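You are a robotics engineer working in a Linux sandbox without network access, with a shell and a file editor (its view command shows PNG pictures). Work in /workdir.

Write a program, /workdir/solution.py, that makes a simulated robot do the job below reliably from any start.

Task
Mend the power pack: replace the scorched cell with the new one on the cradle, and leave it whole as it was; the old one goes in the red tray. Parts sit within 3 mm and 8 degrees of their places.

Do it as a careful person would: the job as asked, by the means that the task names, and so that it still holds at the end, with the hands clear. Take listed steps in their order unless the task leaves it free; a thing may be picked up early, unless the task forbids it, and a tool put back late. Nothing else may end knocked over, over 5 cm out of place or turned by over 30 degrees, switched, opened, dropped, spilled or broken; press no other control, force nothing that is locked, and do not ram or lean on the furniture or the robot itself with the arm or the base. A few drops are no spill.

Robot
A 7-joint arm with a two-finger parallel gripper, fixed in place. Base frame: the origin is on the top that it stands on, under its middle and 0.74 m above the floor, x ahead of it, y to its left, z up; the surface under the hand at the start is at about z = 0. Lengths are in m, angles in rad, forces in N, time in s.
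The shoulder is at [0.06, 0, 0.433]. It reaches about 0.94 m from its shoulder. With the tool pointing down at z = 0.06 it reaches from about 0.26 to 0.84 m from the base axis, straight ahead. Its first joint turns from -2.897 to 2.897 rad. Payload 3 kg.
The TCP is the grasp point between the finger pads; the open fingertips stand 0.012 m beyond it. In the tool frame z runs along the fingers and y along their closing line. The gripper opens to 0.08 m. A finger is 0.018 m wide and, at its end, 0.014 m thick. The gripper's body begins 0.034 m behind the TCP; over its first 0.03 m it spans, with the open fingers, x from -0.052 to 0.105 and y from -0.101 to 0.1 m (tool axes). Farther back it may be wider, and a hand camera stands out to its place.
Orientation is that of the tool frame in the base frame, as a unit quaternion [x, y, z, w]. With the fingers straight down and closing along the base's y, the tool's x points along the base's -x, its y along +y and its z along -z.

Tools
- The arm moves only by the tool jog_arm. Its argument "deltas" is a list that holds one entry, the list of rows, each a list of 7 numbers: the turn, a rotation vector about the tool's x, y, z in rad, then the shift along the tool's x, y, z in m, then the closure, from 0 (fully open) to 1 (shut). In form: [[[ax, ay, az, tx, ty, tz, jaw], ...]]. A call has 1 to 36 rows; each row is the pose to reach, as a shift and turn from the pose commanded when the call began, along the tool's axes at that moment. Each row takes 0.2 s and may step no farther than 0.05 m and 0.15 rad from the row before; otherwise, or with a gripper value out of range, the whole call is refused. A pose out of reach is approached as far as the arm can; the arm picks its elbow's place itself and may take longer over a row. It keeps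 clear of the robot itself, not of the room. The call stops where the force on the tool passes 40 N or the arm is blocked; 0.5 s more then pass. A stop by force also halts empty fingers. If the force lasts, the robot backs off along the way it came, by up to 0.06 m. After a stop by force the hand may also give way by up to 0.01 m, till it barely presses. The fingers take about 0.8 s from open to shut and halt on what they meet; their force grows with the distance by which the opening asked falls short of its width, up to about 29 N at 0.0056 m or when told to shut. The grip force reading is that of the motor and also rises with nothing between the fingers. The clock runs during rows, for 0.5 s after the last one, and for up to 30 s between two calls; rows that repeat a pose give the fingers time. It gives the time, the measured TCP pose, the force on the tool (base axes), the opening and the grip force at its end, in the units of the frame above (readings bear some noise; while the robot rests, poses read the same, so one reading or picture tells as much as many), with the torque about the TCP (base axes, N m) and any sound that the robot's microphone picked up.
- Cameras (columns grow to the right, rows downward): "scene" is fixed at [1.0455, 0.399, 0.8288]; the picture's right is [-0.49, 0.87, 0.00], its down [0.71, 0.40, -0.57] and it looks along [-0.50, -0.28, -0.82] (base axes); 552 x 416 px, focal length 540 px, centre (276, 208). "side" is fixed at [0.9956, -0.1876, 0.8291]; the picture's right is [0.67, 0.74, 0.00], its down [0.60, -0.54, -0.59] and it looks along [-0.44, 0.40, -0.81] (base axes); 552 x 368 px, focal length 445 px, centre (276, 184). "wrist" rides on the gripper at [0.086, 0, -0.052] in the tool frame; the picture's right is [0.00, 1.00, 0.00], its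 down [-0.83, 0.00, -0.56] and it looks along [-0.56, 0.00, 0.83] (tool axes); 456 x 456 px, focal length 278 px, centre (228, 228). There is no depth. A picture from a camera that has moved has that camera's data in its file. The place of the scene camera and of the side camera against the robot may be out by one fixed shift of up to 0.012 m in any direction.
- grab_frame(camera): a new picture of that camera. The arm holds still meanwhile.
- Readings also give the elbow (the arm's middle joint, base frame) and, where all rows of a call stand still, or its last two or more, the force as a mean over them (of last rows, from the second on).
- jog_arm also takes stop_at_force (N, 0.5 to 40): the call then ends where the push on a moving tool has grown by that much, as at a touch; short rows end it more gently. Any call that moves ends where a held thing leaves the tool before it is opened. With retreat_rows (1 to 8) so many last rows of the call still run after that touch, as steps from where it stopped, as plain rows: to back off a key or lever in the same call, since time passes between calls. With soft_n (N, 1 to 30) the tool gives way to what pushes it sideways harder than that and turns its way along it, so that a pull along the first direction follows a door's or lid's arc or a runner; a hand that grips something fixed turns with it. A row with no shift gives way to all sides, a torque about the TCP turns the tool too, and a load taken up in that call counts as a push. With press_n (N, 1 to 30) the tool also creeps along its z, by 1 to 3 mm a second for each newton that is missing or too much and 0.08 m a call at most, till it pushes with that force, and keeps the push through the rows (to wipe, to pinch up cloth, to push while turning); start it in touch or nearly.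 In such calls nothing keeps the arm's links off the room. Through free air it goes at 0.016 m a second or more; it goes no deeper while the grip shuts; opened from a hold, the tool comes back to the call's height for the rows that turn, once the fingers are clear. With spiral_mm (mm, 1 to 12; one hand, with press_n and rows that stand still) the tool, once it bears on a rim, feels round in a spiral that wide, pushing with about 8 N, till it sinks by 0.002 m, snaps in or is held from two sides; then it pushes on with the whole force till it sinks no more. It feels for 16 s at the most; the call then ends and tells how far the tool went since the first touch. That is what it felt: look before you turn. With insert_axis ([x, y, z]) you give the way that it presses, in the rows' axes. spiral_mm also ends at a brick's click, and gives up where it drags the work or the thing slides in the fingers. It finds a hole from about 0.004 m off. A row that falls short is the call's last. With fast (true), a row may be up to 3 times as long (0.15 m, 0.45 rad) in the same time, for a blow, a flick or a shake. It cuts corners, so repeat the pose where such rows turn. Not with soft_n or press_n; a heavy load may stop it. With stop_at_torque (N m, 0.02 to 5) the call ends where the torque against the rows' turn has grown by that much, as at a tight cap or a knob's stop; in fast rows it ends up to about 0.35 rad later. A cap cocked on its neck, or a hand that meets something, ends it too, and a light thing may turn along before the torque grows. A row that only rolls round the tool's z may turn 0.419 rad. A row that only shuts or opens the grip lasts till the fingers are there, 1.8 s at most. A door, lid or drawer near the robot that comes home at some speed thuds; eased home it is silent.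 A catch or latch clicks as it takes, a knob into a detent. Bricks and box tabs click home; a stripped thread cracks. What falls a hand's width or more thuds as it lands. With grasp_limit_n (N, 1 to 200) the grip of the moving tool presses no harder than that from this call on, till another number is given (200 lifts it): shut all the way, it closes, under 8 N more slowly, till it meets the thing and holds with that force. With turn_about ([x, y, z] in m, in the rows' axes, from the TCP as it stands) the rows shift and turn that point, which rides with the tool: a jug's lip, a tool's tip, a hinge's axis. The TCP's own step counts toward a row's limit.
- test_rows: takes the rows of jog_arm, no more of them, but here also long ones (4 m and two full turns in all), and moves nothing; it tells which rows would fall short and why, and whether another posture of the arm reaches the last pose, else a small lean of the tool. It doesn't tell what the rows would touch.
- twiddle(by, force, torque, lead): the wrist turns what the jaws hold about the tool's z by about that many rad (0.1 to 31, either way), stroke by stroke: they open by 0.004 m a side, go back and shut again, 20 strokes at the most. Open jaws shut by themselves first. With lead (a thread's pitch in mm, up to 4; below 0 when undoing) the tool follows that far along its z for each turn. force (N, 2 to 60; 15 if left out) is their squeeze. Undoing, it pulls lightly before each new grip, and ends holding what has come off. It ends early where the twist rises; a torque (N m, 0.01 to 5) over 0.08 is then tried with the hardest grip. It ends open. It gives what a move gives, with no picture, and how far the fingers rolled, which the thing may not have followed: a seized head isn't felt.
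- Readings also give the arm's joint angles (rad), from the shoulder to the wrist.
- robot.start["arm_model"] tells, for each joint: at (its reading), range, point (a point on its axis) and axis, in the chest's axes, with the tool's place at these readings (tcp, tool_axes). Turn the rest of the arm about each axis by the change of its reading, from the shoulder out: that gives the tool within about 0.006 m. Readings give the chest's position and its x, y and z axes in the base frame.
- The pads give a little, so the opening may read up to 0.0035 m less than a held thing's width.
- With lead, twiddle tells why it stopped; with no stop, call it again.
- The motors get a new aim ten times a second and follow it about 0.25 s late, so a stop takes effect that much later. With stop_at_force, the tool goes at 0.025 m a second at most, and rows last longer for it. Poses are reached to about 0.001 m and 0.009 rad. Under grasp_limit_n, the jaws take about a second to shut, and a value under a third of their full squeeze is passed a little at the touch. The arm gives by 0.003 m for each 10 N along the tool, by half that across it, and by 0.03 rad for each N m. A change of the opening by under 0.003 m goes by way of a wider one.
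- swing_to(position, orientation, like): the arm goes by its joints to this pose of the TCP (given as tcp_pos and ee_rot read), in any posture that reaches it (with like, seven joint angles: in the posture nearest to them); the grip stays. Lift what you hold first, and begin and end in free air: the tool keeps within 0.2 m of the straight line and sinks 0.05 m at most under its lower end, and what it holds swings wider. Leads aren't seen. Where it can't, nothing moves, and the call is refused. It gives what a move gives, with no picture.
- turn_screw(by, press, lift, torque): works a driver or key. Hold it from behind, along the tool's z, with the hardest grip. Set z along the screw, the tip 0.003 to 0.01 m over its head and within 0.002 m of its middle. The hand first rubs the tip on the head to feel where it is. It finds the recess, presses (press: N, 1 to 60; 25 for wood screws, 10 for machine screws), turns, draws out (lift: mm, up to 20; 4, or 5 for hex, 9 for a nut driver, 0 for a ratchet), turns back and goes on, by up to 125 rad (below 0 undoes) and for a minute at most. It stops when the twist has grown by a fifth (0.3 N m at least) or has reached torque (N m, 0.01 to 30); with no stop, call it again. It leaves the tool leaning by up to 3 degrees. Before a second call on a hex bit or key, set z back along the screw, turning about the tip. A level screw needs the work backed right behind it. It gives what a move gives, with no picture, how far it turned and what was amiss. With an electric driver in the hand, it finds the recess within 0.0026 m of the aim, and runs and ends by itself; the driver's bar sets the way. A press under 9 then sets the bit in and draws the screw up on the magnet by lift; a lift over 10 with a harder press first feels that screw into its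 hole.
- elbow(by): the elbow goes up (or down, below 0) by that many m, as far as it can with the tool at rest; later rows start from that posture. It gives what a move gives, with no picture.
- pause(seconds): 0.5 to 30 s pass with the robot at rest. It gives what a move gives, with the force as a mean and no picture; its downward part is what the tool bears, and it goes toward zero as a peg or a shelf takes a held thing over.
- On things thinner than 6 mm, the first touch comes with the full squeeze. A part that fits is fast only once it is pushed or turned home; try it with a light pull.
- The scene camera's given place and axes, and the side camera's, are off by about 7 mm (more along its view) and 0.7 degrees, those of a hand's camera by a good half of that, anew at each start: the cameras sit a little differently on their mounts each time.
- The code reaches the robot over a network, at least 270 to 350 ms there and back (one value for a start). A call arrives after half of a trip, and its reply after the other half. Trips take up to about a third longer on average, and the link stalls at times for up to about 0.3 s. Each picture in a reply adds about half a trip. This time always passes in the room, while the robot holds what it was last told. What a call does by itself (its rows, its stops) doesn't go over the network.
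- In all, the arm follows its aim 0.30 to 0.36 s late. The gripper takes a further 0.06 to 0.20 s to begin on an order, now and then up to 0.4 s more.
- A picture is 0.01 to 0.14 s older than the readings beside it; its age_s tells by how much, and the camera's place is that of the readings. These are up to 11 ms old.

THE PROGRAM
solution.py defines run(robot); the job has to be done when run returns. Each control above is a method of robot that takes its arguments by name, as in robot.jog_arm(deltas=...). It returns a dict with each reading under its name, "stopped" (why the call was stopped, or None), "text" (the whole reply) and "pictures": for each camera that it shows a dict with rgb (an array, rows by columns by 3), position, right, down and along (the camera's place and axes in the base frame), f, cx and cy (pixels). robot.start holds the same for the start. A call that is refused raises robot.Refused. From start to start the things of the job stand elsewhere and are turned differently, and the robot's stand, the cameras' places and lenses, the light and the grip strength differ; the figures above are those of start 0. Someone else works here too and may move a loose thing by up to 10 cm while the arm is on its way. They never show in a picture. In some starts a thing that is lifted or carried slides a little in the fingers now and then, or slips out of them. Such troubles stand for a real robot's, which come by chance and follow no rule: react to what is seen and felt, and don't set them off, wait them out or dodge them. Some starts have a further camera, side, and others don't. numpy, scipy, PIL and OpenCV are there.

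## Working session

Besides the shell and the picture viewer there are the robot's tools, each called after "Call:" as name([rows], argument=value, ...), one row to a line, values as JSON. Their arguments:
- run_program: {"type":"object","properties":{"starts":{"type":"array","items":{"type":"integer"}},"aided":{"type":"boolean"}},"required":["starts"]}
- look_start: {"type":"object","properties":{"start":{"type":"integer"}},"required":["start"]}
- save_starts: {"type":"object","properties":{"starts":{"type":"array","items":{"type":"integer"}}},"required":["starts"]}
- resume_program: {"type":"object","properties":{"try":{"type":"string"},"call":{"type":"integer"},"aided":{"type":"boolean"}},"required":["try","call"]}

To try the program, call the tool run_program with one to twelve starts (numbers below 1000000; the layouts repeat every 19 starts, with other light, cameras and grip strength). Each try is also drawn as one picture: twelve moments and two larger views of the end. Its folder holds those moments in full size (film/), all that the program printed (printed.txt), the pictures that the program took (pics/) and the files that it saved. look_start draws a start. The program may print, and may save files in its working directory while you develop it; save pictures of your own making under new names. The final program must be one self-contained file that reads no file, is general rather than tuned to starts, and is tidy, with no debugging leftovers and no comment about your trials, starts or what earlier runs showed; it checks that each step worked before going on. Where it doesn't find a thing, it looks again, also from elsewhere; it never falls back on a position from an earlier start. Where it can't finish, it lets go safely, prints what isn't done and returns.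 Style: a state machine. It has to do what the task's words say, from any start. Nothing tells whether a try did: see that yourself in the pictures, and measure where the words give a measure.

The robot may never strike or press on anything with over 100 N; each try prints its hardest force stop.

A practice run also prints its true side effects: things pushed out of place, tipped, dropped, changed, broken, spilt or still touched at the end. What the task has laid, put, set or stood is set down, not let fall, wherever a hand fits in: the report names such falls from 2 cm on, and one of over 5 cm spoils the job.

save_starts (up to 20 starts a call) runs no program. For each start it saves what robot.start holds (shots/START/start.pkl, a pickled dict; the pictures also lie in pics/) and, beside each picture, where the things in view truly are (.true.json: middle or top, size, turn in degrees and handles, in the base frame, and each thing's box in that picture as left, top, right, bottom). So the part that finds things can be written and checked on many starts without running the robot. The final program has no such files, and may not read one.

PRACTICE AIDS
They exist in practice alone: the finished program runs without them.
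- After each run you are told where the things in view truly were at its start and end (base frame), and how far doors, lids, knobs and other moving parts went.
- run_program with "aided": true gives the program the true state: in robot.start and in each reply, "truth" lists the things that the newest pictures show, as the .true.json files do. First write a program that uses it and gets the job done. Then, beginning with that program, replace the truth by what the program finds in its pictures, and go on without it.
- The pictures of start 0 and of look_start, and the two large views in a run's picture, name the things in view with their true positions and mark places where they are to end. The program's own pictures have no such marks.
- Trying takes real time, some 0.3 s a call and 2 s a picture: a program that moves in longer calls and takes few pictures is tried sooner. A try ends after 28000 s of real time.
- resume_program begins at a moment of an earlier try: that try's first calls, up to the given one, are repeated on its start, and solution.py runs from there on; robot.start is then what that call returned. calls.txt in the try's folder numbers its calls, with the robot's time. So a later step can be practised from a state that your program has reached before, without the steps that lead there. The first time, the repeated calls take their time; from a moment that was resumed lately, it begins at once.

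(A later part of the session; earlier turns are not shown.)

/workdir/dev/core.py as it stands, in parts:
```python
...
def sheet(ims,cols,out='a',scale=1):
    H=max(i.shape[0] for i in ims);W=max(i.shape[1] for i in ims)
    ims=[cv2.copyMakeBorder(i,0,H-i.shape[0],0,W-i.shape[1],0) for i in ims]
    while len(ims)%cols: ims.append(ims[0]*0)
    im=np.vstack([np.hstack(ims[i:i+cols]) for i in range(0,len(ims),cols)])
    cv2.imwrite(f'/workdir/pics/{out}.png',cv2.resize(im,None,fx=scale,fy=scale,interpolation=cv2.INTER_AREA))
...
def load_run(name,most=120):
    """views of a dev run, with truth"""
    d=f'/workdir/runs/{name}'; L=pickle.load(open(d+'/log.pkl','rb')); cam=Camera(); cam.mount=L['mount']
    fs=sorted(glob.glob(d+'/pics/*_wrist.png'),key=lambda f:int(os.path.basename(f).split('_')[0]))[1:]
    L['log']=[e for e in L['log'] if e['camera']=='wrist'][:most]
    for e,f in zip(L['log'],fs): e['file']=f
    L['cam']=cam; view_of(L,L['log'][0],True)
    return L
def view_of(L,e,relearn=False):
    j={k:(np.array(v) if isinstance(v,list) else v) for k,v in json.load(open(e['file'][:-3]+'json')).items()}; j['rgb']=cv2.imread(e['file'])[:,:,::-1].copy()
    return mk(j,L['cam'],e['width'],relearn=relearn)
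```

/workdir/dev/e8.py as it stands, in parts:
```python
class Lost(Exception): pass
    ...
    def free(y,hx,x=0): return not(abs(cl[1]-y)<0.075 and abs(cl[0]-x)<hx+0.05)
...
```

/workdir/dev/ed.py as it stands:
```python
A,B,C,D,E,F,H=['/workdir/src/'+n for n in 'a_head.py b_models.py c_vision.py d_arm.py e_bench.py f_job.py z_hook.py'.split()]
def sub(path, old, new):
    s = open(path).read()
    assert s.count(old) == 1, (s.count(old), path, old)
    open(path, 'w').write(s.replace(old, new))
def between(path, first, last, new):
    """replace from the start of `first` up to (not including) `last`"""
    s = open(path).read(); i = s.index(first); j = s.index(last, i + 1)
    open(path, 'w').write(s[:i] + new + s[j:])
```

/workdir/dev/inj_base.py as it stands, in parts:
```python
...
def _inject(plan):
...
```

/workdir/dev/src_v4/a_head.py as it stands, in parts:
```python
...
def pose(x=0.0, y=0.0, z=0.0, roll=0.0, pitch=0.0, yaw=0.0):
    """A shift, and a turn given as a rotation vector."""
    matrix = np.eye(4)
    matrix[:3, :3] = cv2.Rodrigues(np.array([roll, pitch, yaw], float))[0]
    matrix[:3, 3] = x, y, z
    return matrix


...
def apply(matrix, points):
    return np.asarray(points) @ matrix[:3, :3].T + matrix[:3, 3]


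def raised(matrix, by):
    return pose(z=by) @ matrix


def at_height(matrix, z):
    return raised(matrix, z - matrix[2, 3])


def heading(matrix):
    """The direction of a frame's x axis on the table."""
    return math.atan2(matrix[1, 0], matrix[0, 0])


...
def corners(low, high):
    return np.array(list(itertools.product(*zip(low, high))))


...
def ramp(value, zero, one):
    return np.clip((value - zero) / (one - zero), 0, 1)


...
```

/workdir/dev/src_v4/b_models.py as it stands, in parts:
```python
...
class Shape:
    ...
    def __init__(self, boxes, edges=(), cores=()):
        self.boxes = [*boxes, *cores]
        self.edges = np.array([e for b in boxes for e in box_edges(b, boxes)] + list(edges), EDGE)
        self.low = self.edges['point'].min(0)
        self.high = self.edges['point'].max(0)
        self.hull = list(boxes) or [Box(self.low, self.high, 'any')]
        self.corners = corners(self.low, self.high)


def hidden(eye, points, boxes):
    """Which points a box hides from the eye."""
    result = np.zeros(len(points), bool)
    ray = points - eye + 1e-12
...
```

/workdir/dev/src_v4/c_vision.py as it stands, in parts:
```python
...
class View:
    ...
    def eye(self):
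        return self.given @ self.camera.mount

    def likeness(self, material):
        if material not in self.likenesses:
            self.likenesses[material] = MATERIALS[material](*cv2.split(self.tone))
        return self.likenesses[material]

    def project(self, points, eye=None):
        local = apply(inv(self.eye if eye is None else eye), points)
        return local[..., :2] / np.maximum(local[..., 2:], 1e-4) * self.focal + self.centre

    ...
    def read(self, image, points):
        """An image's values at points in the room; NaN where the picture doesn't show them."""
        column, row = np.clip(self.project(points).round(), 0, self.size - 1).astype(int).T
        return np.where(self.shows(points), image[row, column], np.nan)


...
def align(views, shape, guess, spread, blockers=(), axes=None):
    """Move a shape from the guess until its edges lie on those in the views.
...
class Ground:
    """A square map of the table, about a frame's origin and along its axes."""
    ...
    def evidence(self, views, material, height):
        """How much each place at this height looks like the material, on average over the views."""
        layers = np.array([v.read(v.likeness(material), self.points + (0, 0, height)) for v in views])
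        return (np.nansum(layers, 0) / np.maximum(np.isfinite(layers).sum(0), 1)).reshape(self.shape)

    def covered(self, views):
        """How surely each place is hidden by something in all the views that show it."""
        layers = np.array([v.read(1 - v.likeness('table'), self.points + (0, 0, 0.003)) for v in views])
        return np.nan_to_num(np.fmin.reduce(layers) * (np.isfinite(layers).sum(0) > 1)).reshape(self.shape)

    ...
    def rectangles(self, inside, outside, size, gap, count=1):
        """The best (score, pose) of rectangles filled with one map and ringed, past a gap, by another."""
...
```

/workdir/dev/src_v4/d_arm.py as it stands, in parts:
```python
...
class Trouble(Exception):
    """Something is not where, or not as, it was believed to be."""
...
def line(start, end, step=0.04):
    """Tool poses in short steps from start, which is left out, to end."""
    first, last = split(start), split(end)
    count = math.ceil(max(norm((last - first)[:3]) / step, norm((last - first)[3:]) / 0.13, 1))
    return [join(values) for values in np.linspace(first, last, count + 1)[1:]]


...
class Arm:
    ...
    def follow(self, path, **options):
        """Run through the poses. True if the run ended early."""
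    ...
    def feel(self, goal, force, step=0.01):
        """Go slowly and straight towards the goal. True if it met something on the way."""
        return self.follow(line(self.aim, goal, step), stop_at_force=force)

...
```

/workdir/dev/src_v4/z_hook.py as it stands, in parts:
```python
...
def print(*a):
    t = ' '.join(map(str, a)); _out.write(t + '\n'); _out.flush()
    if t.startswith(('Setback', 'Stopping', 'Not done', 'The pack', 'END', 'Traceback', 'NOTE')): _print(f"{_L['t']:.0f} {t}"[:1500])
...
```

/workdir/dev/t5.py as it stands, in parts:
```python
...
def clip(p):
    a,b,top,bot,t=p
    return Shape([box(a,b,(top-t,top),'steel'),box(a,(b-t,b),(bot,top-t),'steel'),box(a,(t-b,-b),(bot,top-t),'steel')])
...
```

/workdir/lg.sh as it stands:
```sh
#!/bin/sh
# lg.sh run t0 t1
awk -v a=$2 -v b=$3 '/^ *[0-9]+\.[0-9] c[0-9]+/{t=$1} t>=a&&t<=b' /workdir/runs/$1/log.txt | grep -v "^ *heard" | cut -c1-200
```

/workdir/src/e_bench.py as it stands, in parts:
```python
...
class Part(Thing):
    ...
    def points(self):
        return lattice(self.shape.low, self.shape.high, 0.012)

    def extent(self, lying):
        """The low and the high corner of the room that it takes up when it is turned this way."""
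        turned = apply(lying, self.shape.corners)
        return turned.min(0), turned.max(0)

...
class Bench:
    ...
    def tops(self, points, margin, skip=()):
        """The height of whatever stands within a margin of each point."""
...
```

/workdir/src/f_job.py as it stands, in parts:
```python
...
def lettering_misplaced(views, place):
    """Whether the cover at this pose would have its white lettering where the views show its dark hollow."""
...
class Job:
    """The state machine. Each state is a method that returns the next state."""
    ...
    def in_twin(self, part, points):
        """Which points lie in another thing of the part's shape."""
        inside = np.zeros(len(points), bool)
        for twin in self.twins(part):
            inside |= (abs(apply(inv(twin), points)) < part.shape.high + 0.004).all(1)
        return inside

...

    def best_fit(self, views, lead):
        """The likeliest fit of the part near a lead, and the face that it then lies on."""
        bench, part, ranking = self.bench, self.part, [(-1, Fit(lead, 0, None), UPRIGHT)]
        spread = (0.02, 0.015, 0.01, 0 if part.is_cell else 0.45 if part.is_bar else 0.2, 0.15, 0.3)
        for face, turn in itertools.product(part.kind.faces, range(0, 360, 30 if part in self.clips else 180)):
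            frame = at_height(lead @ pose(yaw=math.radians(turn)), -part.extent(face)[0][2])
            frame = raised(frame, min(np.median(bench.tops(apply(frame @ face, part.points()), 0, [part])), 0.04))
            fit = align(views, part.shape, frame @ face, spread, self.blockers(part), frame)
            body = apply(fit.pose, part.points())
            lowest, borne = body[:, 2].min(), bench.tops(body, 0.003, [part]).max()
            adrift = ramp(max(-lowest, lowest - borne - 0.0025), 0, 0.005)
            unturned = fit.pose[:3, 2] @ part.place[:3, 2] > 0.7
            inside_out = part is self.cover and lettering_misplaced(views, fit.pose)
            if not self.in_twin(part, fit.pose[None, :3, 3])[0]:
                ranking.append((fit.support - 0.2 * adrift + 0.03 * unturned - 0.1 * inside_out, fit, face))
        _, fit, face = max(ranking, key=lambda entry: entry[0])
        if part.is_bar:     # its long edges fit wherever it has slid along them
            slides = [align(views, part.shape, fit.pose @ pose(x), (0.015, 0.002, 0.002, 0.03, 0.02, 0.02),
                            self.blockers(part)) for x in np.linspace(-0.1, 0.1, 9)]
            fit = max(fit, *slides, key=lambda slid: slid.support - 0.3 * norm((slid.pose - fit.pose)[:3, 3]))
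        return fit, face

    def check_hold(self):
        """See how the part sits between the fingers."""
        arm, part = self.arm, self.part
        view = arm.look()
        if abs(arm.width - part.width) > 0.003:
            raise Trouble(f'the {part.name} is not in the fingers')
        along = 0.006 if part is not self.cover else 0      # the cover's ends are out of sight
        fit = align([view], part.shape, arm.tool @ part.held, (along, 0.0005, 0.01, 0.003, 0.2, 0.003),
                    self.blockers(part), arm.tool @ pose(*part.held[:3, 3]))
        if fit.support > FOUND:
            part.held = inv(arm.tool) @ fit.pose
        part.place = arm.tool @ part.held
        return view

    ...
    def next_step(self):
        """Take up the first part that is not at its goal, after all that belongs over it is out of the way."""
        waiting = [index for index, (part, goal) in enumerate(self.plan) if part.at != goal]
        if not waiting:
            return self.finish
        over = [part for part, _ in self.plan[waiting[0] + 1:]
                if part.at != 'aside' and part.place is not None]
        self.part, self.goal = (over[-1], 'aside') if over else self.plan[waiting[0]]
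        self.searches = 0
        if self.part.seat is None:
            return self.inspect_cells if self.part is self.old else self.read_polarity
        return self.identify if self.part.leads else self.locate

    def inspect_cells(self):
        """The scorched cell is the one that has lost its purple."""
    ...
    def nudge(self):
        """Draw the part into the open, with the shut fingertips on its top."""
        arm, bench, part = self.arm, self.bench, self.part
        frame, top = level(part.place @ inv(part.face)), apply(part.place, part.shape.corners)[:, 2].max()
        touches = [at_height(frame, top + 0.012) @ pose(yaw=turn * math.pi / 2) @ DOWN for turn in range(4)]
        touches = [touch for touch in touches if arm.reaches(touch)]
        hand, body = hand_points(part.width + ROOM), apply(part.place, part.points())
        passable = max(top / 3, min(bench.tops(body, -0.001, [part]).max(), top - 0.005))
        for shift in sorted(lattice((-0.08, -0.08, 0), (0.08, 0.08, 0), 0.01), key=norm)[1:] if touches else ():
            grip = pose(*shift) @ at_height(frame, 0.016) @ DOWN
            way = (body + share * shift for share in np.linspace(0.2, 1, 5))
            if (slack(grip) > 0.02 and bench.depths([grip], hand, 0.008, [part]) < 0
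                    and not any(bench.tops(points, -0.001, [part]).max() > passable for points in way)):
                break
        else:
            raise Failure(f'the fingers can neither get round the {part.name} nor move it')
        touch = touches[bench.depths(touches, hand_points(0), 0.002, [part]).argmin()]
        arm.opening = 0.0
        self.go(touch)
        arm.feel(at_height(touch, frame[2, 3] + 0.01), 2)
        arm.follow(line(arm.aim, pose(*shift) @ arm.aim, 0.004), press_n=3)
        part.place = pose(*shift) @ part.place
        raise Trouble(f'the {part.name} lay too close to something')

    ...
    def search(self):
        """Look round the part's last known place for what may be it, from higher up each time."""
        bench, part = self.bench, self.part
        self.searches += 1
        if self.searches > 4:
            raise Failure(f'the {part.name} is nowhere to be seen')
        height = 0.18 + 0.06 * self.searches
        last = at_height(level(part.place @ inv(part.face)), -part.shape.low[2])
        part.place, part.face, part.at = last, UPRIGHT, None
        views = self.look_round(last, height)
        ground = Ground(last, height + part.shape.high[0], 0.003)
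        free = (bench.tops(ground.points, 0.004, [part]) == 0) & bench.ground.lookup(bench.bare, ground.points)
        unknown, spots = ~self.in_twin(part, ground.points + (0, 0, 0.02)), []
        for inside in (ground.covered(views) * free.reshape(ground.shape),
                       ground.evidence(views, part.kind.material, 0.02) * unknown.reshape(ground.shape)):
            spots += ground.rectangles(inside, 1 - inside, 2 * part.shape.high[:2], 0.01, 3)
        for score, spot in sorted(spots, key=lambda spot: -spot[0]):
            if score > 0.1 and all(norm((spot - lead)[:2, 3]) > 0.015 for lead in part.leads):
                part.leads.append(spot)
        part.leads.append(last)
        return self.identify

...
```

```bash
cd /workdir; ./lg.sh 038_start5 85 400 | grep -v "      q "
```

```text
  91.4 c48 locate clip aside
      test_rows short None
      fit#16 0.85 moved[-0.5 0.3 0.0 0.0 0.0 3.3] (106.0 0.3 26.5 | 0 0 3) true-est[0.1 -0.0 0.4 yaw -0.1 tilt 0]
  95.4 c50 grasp clip aside
      test_rows short None
      held 0.4 -0.0 -7.0 0.0 1.8 0.0 w 0.0286
 102.9 c53 lift clip aside
      fit#17 0.83 moved[0.2 0.3 0.8 -0.8 -11.6 -0.2] (105.7 0.6 54.4 | 2 -12 -0) true-est[0.4 -0.3 -0.4 yaw 0.1 tilt 0]
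 105.8 c56 carry clip aside
      test_rows short None
      STOP call 57 t 110.0: stopped in row 13: the held thing left the tool; the commanded pose is now the measured one w 0.0
Setback: the part left the fingers.
 110.0 c57 recover clip aside
 111.5 c58 search clip aside
      last (50.0 -130.6 34.7 | 3 -0 6)
      leads (-109.8 12.5 0.0 | 0 0 6) (117.1 -334.2 0.0 | 0 0 1838) (166.4 -30.9 0.0 | 0 0 1838) (-77.0 45.7 0.0 | 0 0 2100) (-67.0 -140.2 0.0 | 0 0 267) (-47.0 48.9 0.0 | 0 0 2100) (50.0 -130.6 11.5 
 123.3 c64 identify clip aside
 138.7 c71 identify clip aside
 161.2 c78 identify clip aside
 181.7 c84 identify clip aside
      fit#32 0.78 moved[-7.8 7.0 -16.7 514.3 141.8 49.4] (-79.2 27.8 1.2 | -1107 -1090 -1269) 
 214.1 c99 locate clip aside
 214.1 c99 nudge clip aside
      touch 2 at 0.3 -1.0 19.6 from goal
      STOP call 102 t 230.2: stopped in row 3: the force on the tool passed its limit at 40 N (the readings are from after the st w 0.0
Setback: the clip lay too close to something.
 230.2 c102 recover clip aside
 231.5 c103 identify clip aside
 248.2 c110 search clip aside
      last (-79.3 140.9 1.2 | -1107 -1090 -1269)
      leads (146.2 257.1 0.0 | 0 0 -4) (-163.7 33.2 0.0 | 0 0 -1313) (-139.8 -14.9 0.0 | 0 0 -4) (-19.9 -42.3 0.0 | 0 0 -1051) (-139.9 -41.9 0.0 | 0 0 1044) (-97.9 -42.0 0.0 | 0 0 -1051) (-79.3 140.9 
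 274.8 c117 identify clip aside
 289.1 c123 identify clip aside
 311.8 c130 identify clip aside
 334.9 c137 identify clip aside
      fit#50 0.73 moved[-3.3 -21.3 6.3 -7.1 -89.1 4.1] (-13.5 -21.1 5.7 | 2315 -17 2117) true-est[84.6 -44.3 3.2 yaw 3.1 tilt 90]
      fit#50 0.60 moved[-12.9 22.2 1.3 -331.3 37.9 -19.3] (-19.8 -16.6 10.2 | 795 -2876 -467) true-est[-48.0 91.3 -1.3 yaw 148.8 tilt 90]
      fit#50 0.61 moved[21.5 -19.9 5.8 -62.6 -0.5 267.1] (-11.2 -14.3 5.7 | 3057 388 24) true-est[63.4 -73.7 3.3 yaw -14.4 tilt 90]
NOTE clip lies (68.7 -71.4 9.0 | 0 0 1) tilt 90 [0.0, 0.018] -> next_step true-est[84.6 -44.3 3.2 yaw 3.1 tilt 90]
 356.7 c144 locate clip aside
 356.7 c144 nudge clip aside
Stopping: the fingers can neither get round the clip nor move it.
 356.7 c144 give_up clip aside
Not done: the scorched cell is not in its tray; the new cell is not in its seat; the clip is not in its seat; the clip is not in its seat; the cover is not in its seat.
END t 368.7 calls 146 pics 50 setbacks 2
```

View /workdir/runs/038_start5/film.png

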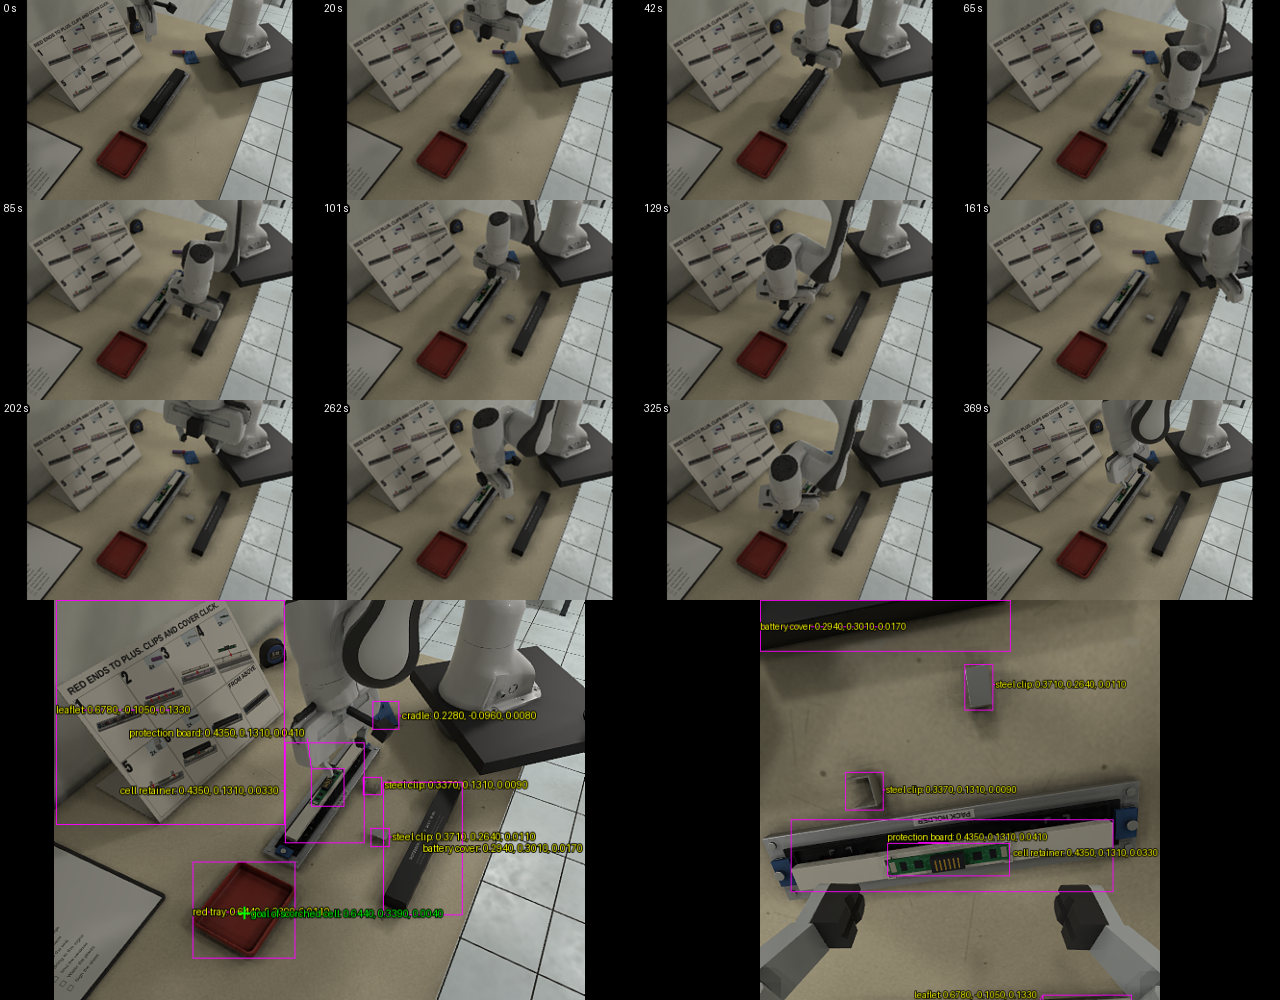

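```bash
cd /workdir/dev; cat > s1.py <<'E'
from core import *
L=load_run('038_start5'); pack=L['pack']
ims=[]
for ns,h,last in (((18,19,20),0.24,(0.05,-0.13)),((36,37,38),0.24,(-0.079,0.14))):
    views=[view_of(L,L['log'][n-1]) for n in ns]
    print([L['log'][n-1]['state'] for n in ns])
    g=Ground(pack@pose(0.03,-0.08),0.2,0.003)
    if ns[0]==18:
        for v in views: ims.append((255*np.clip(v.rgb[:,:,::-1]/np.percentile(v.rgb,99),0,1)**0.7).astype('u1'))
        for v in views: ims.append(cv2.merge([(255*x).astype('u1') for x in (v.likeness('steel'),v.likeness('table')*0.5,v.likeness('cream')*0)]))
        for m in (g.covered(views),g.evidence(views,'steel',0.02),g.evidence(views,'steel',0.008)):
            ims.append(cv2.resize(cv2.merge([(255*m).astype('u1')]*3),(456,456),interpolation=cv2.INTER_NEAREST))
sheet(ims,3)
E
python3 s1.py
```

```text
['search', 'search', 'search']
['search', 'search', 'search']
```

View /workdir/pics/a.png

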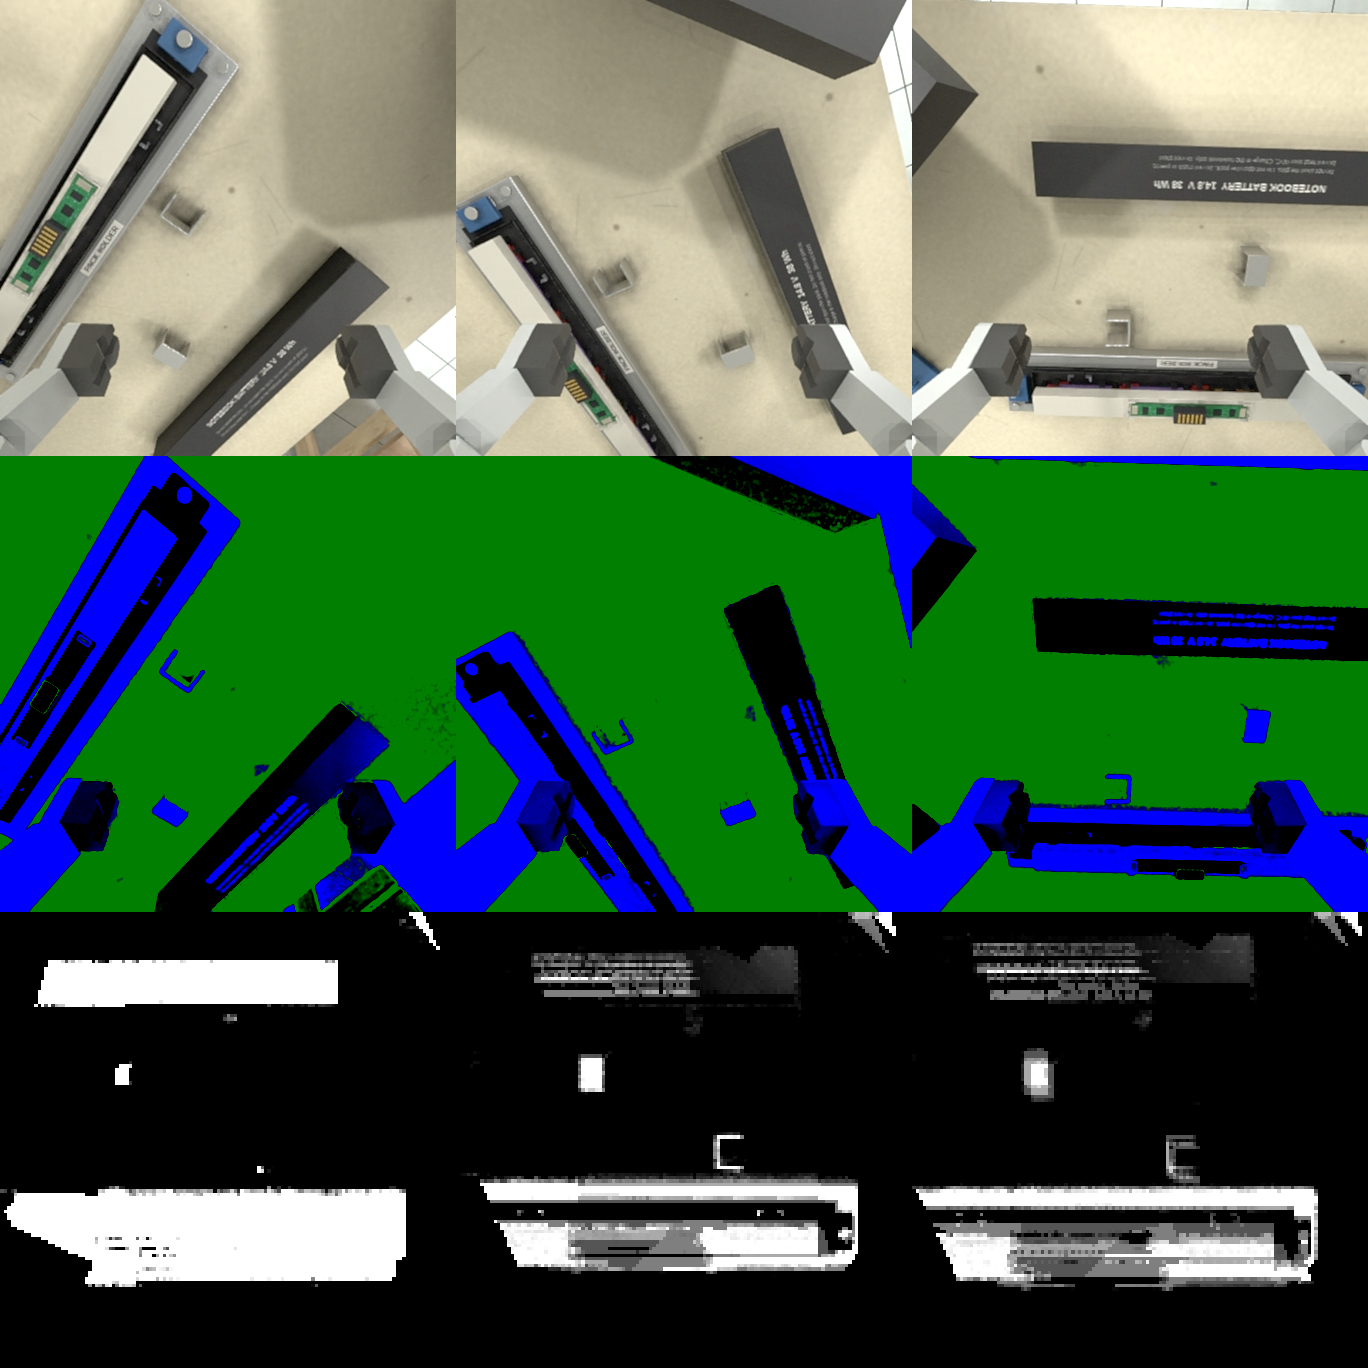

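```bash
cd /workdir/dev; cat > s2.py <<'E'
from core import *
def clutter(v):
    slope=cv2.morphologyEx(v.contrast[...,0],cv2.MORPH_GRADIENT,np.ones((3,3)))
    edges=ramp(slope/(v.contrast[...,0]+40),0.05,0.1)
    return np.maximum(1-v.likeness('table'),cv2.morphologyEx(edges,cv2.MORPH_CLOSE,np.ones((15,15))))
ims=[]
for run in ('038_start5','038_start1','037_start50','038_start45'):
    L=load_run(run); pack=L['pack']
    es=[e for e in L['log'] if e['state']=='search'][:3]
    views=[view_of(L,e) for e in es]
    c=np.mean([v.eye[:3,3]+v.eye[:3,2]*v.eye[2,3]/-v.eye[2,2] for v in views],0)
    g=Ground(pose(*c,yaw=heading(pack)),0.25,0.003)
    v=views[0]; ims.append((255*np.clip(v.rgb[:,:,::-1]/np.percentile(v.rgb,99),0,1)**0.7).astype('u1'))
    ims.append(cv2.merge([(255*clutter(v)).astype('u1')]*3))
    layers=np.array([v.read(clutter(v),g.points+(0,0,0.006)) for v in views])
    m=np.nan_to_num(np.fmin.reduce(layers)*(np.isfinite(layers).sum(0)>1)).reshape(g.shape)
    for m in (g.covered(views),m): ims.append(cv2.resize(cv2.merge([(255*m).astype('u1')]*3),(456,456),interpolation=cv2.INTER_NEAREST))
sheet(ims,4,scale=0.75)
E
python3 s2.py
```

```text
(no output)
```

View /workdir/pics/a.png

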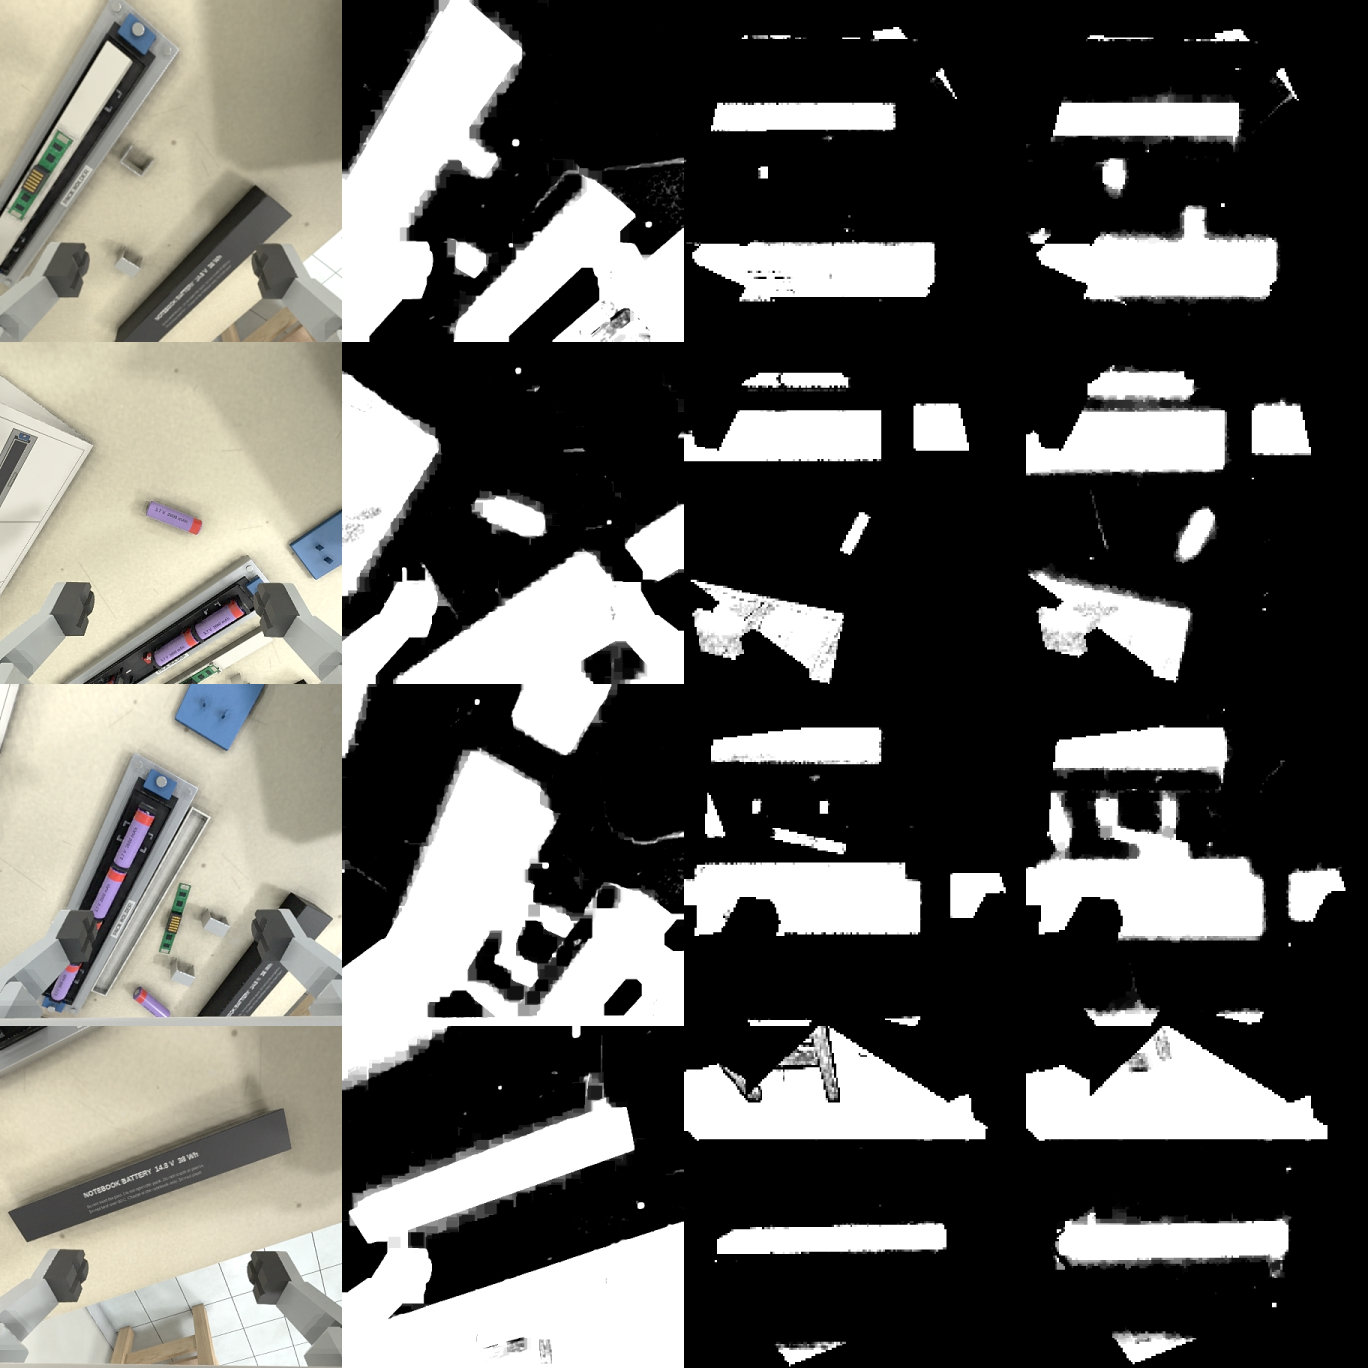

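```bash
cd /workdir/dev; sed -i 's/0.05,0.1)/0.12,0.18)/; s/(15,15)/(19,19)/; s/return np.maximum(1-v.likeness(.table.),cv2.morphologyEx(edges,cv2.MORPH_CLOSE,np.ones((19,19))))/return cv2.morphologyEx(np.maximum(1-v.likeness("table"),edges),cv2.MORPH_CLOSE,np.ones((19,19)))/' s2.py; python3 s2.py
```

```text
(no output)
```

View /workdir/pics/a.png

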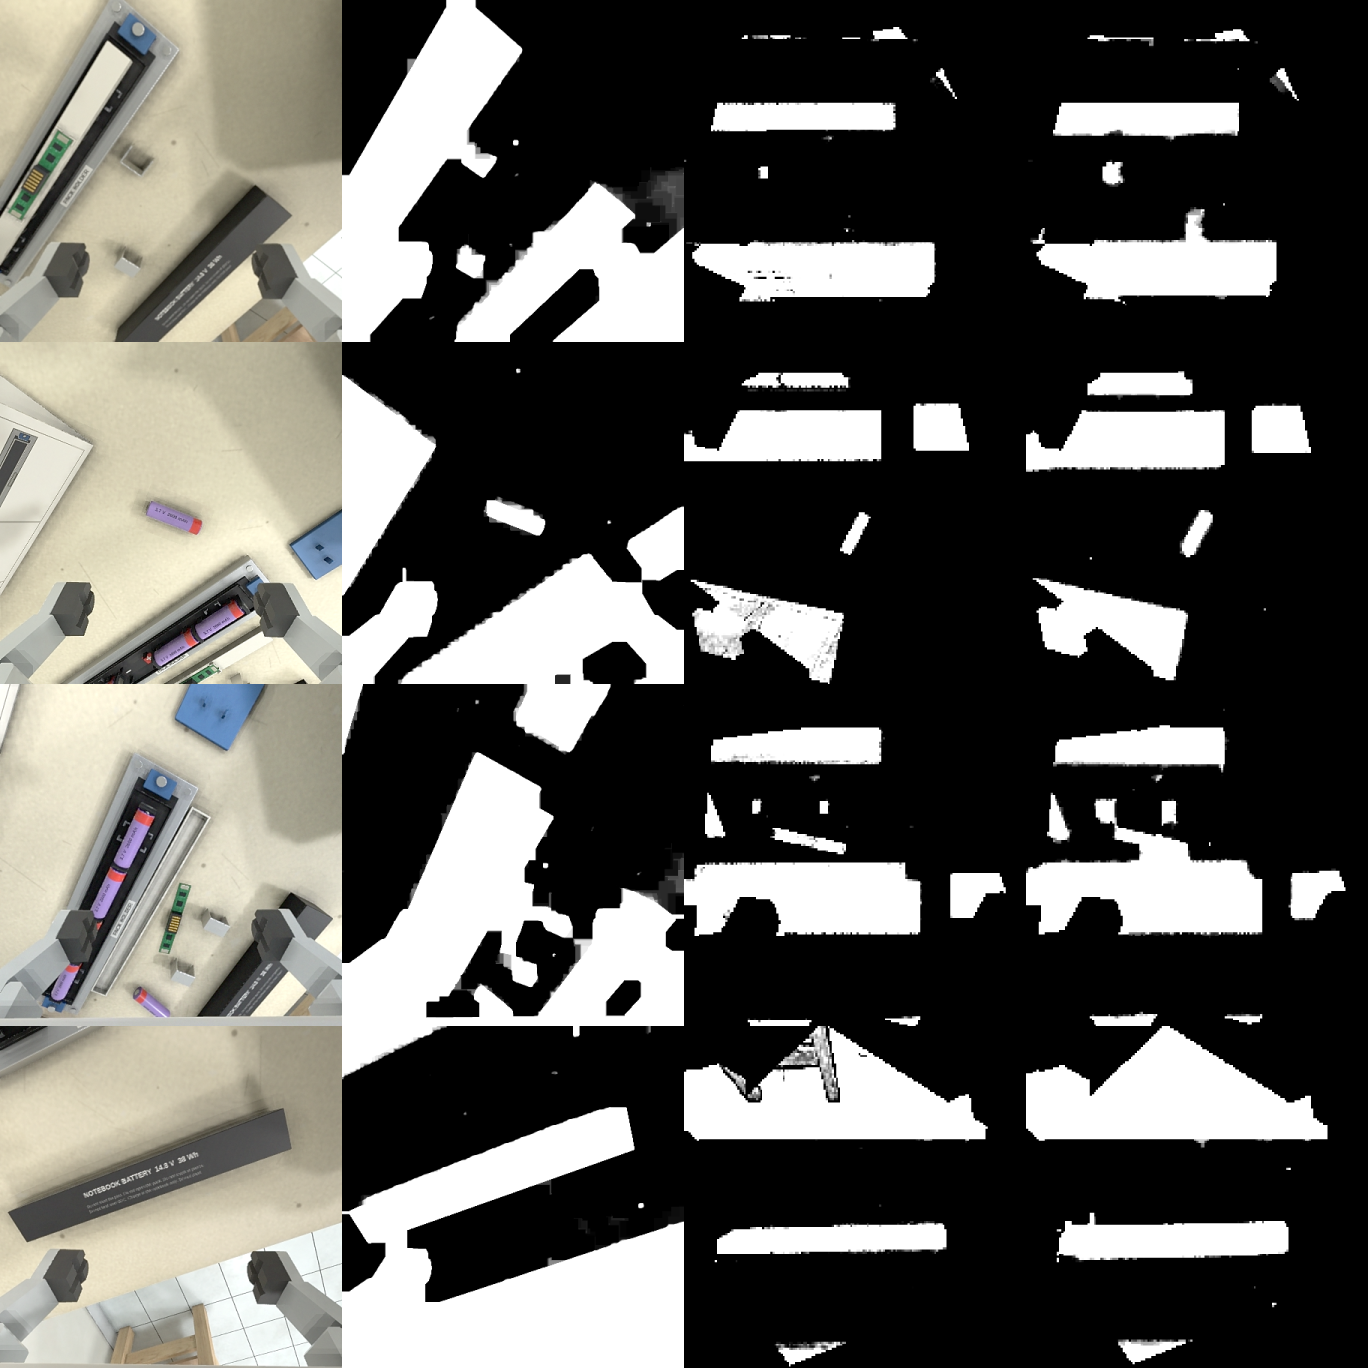

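```bash
cd /workdir/dev; cat > p3.py <<'E'
from ed import *
sub(C, '''    def project(self, points, eye=None):''', '''    def clutter(self, gap):
        """Where there is more than plain table: another colour or a sharp edge, with small gaps filled in."""
        light = self.contrast[..., 0]
        edges = ramp(cv2.morphologyEx(light, cv2.MORPH_GRADIENT, np.ones((3, 3))) / (light + 40), 0.12, 0.18)
        return cv2.morphologyEx(np.maximum(1 - self.likeness('table'), edges), cv2.MORPH_CLOSE, np.ones((gap, gap)))

    def project(self, points, eye=None):''')
sub(C, '''    def covered(self, views):''', '''    def covered(self, views, gap):''')
sub(C, '''v.read(1 - v.likeness('table'), self.points + (0, 0, 0.003))''', '''v.read(v.clutter(gap), self.points + (0, 0, 0.006))''')
sub(B, '''        self.corners = corners(self.low, self.high)
''', '''        self.corners = corners(self.low, self.high)

    def buries(self, points, depth):
        """Which points lie at least this deep inside it."""
        return np.any([((points > b.low + depth) & (points < b.high - depth)).all(1) for b in self.boxes], 0)
''')
between(F, '    def best_fit(self', '    def check_hold', '''    def possible_fit(self, views, guess, spread, axes=None):
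        """A fit of the part whose support is cut by as much of it as would lie inside other things."""
        part, blockers = self.part, self.blockers(self.part)
        fit = align(views, part.shape, guess, spread, blockers, axes)
        edges = apply(fit.pose, part.shape.edges['point'])
        buried = [edges[:, 2] < -0.002, *(other.buries(apply(inv(where), edges), 0.002) for other, where in blockers)]
        twin = self.in_twin(part, fit.pose[None, :3, 3])[0]
        return fit._replace(support=fit.support - np.any(buried, 0).mean() - twin)

    def best_fit(self, views, lead):
        """The likeliest fit of the part near a lead, and the face that it then lies on."""
        bench, part, ranking = self.bench, self.part, []
        spread = (0.02, 0.015, 0.01, 0 if part.is_cell else 0.45 if part.is_bar else 0.2, 0.15, 0.3)
        for face, turn in itertools.product(part.kind.faces, range(0, 360, 30 if part in self.clips else 180)):
            frame = at_height(lead @ pose(yaw=math.radians(turn)), -part.extent(face)[0][2])
            frame = raised(frame, min(np.median(bench.tops(apply(frame @ face, part.points()), 0, [part])), 0.04))
            fit = self.possible_fit(views, frame @ face, spread, frame)
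            body = apply(fit.pose, part.points())
            afloat = ramp(body[:, 2].min() - bench.tops(body, 0.003, [part]).max(), 0.0025, 0.0075)
            unturned = fit.pose[:3, 2] @ part.place[:3, 2] > 0.7
            inverted = part is self.cover and lettering_misplaced(views, fit.pose)
            ranking.append((fit.support - 0.2 * afloat + 0.03 * unturned - 0.1 * inverted, fit, face))
        _, fit, face = max(ranking, key=lambda entry: entry[0])
        if part.is_bar:     # its long edges fit wherever it has slid along them
            slides = [self.possible_fit(views, fit.pose @ pose(x), (0.015, 0.002, 0.002, 0.03, 0.02, 0.02))
                      for x in np.linspace(-0.1, 0.1, 9)]
            fit = max(fit, *slides, key=lambda slid: slid.support - 0.3 * norm((slid.pose - fit.pose)[:3, 3]))
        return fit, face

''')
between(F, '''        unknown, spots = ~self.in_twin''', '''        return self.identify

    def identify''', '''        unknown = ~self.in_twin(part, ground.points + (0, 0, 0.02))
        spots = [(0.2, last), (0.15, part.seat @ pose(0, bench.side * 0.028)), (0.15, part.seat)]
        for trust, inside in (
                (1.0, ground.covered(views, 19 if part in self.clips else 3) * free.reshape(ground.shape)),
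                (0.5, ground.evidence(views, part.kind.material, 0.02) * unknown.reshape(ground.shape))):
            spots += [(trust * score / (1 + 4 * norm((spot - last)[:2, 3])), spot) for score, spot
                      in ground.rectangles(inside, 1 - inside, 2 * part.shape.high[:2], 0.01, 3) if score > 0.1]
        for _, spot in sorted(spots, key=lambda entry: -entry[0]):
            if all(norm((spot - lead)[:2, 3]) > 0.015 for lead in part.leads):
                part.leads.append(spot)
''')
sub(F, '''        arm.feel(at_height(touch, frame[2, 3] + 0.01), 2)
        arm.follow(line(arm.aim, pose(*shift) @ arm.aim, 0.004), press_n=3)
''', '''        if not arm.feel(at_height(touch, frame[2, 3] + 0.01), 2) or arm.tool[2, 3] > touch[2, 3] + 0.004:
            raise Trouble(f'the {part.name} is not under the fingers')
        arm.follow(line(arm.aim, pose(*shift) @ arm.aim, 0.004), press_n=3, stop_at_force=15)
''')
E
python3 p3.py; cd ..; ./mk.sh dev; grep -n "part.seat @ pose(0, bench.side" src/f_job.py
```

```text
1673 solution.py
579:        spots = [(0.2, last), (0.15, part.seat @ pose(0, bench.side * 0.028)), (0.15, part.seat)]
```

```bash
cd /workdir/dev; sed -i 's/> 1500 or _L\[.calls.\] > 650/> 2200 or _L["calls"] > 800/' ../src/z_hook.py; cat >> inj_base.py <<'E'
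def _shift(plan):
    """shift the belief about a part (pack frame) just before it is located"""
    f = Job.locate
    def locate(self):
        for e in plan:
            if (self.part.name, self.goal) == e[:2]:
                plan.remove(e); print('NOTE shift', e)
                t = self.tray if len(e) > 5 else self.part
                t.place = pose(*self.bench.pack[:3, :3] @ (e[2], e[3], 0)) @ t.place @ pose(yaw=e[4])
        return f(self)
    locate.__name__ = 'locate'
    Job.locate = locate
E
cat > inject.py <<'E'
exec(open('/workdir/dev/inj_base.py').read(), globals())
_plans = {
 2: [('clip','aside',-0.02), ('clip','seat',-0.04)],
 3: [('clip','aside',0.0), ('clip','seat',-0.06)],
 4: [('cover','aside',-0.03)],
 6: [('cover','aside',-0.055), ('cover','seat',-0.015)],
 7: [('retainer','aside',-0.02)],
 8: [('retainer','aside',-0.045)],
 9: [('retainer','seat',-0.03)],
 10: [('scorched cell','tray',0.3), ('new cell','seat',0.9)],
 11: [('retainer','aside',0.0), ('cover','aside',0.0), ('clip','aside',-0.035)],
 12: [('scorched cell','tray',0.0), ('new cell','seat',1.0)],
 13: [('cover','aside',-0.043), ('clip','aside',-0.05)],
}
_inject(_plans.get(_START, []))
if _START == 14: _shift([('cover','seat',0.07,0,0), ('retainer','seat',-0.06,0,0), ('scorched cell','tray',0.03,0.07,0,'tray')])
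E
cd ..; ./mk.sh dev
```

```text
1673 solution.py
```

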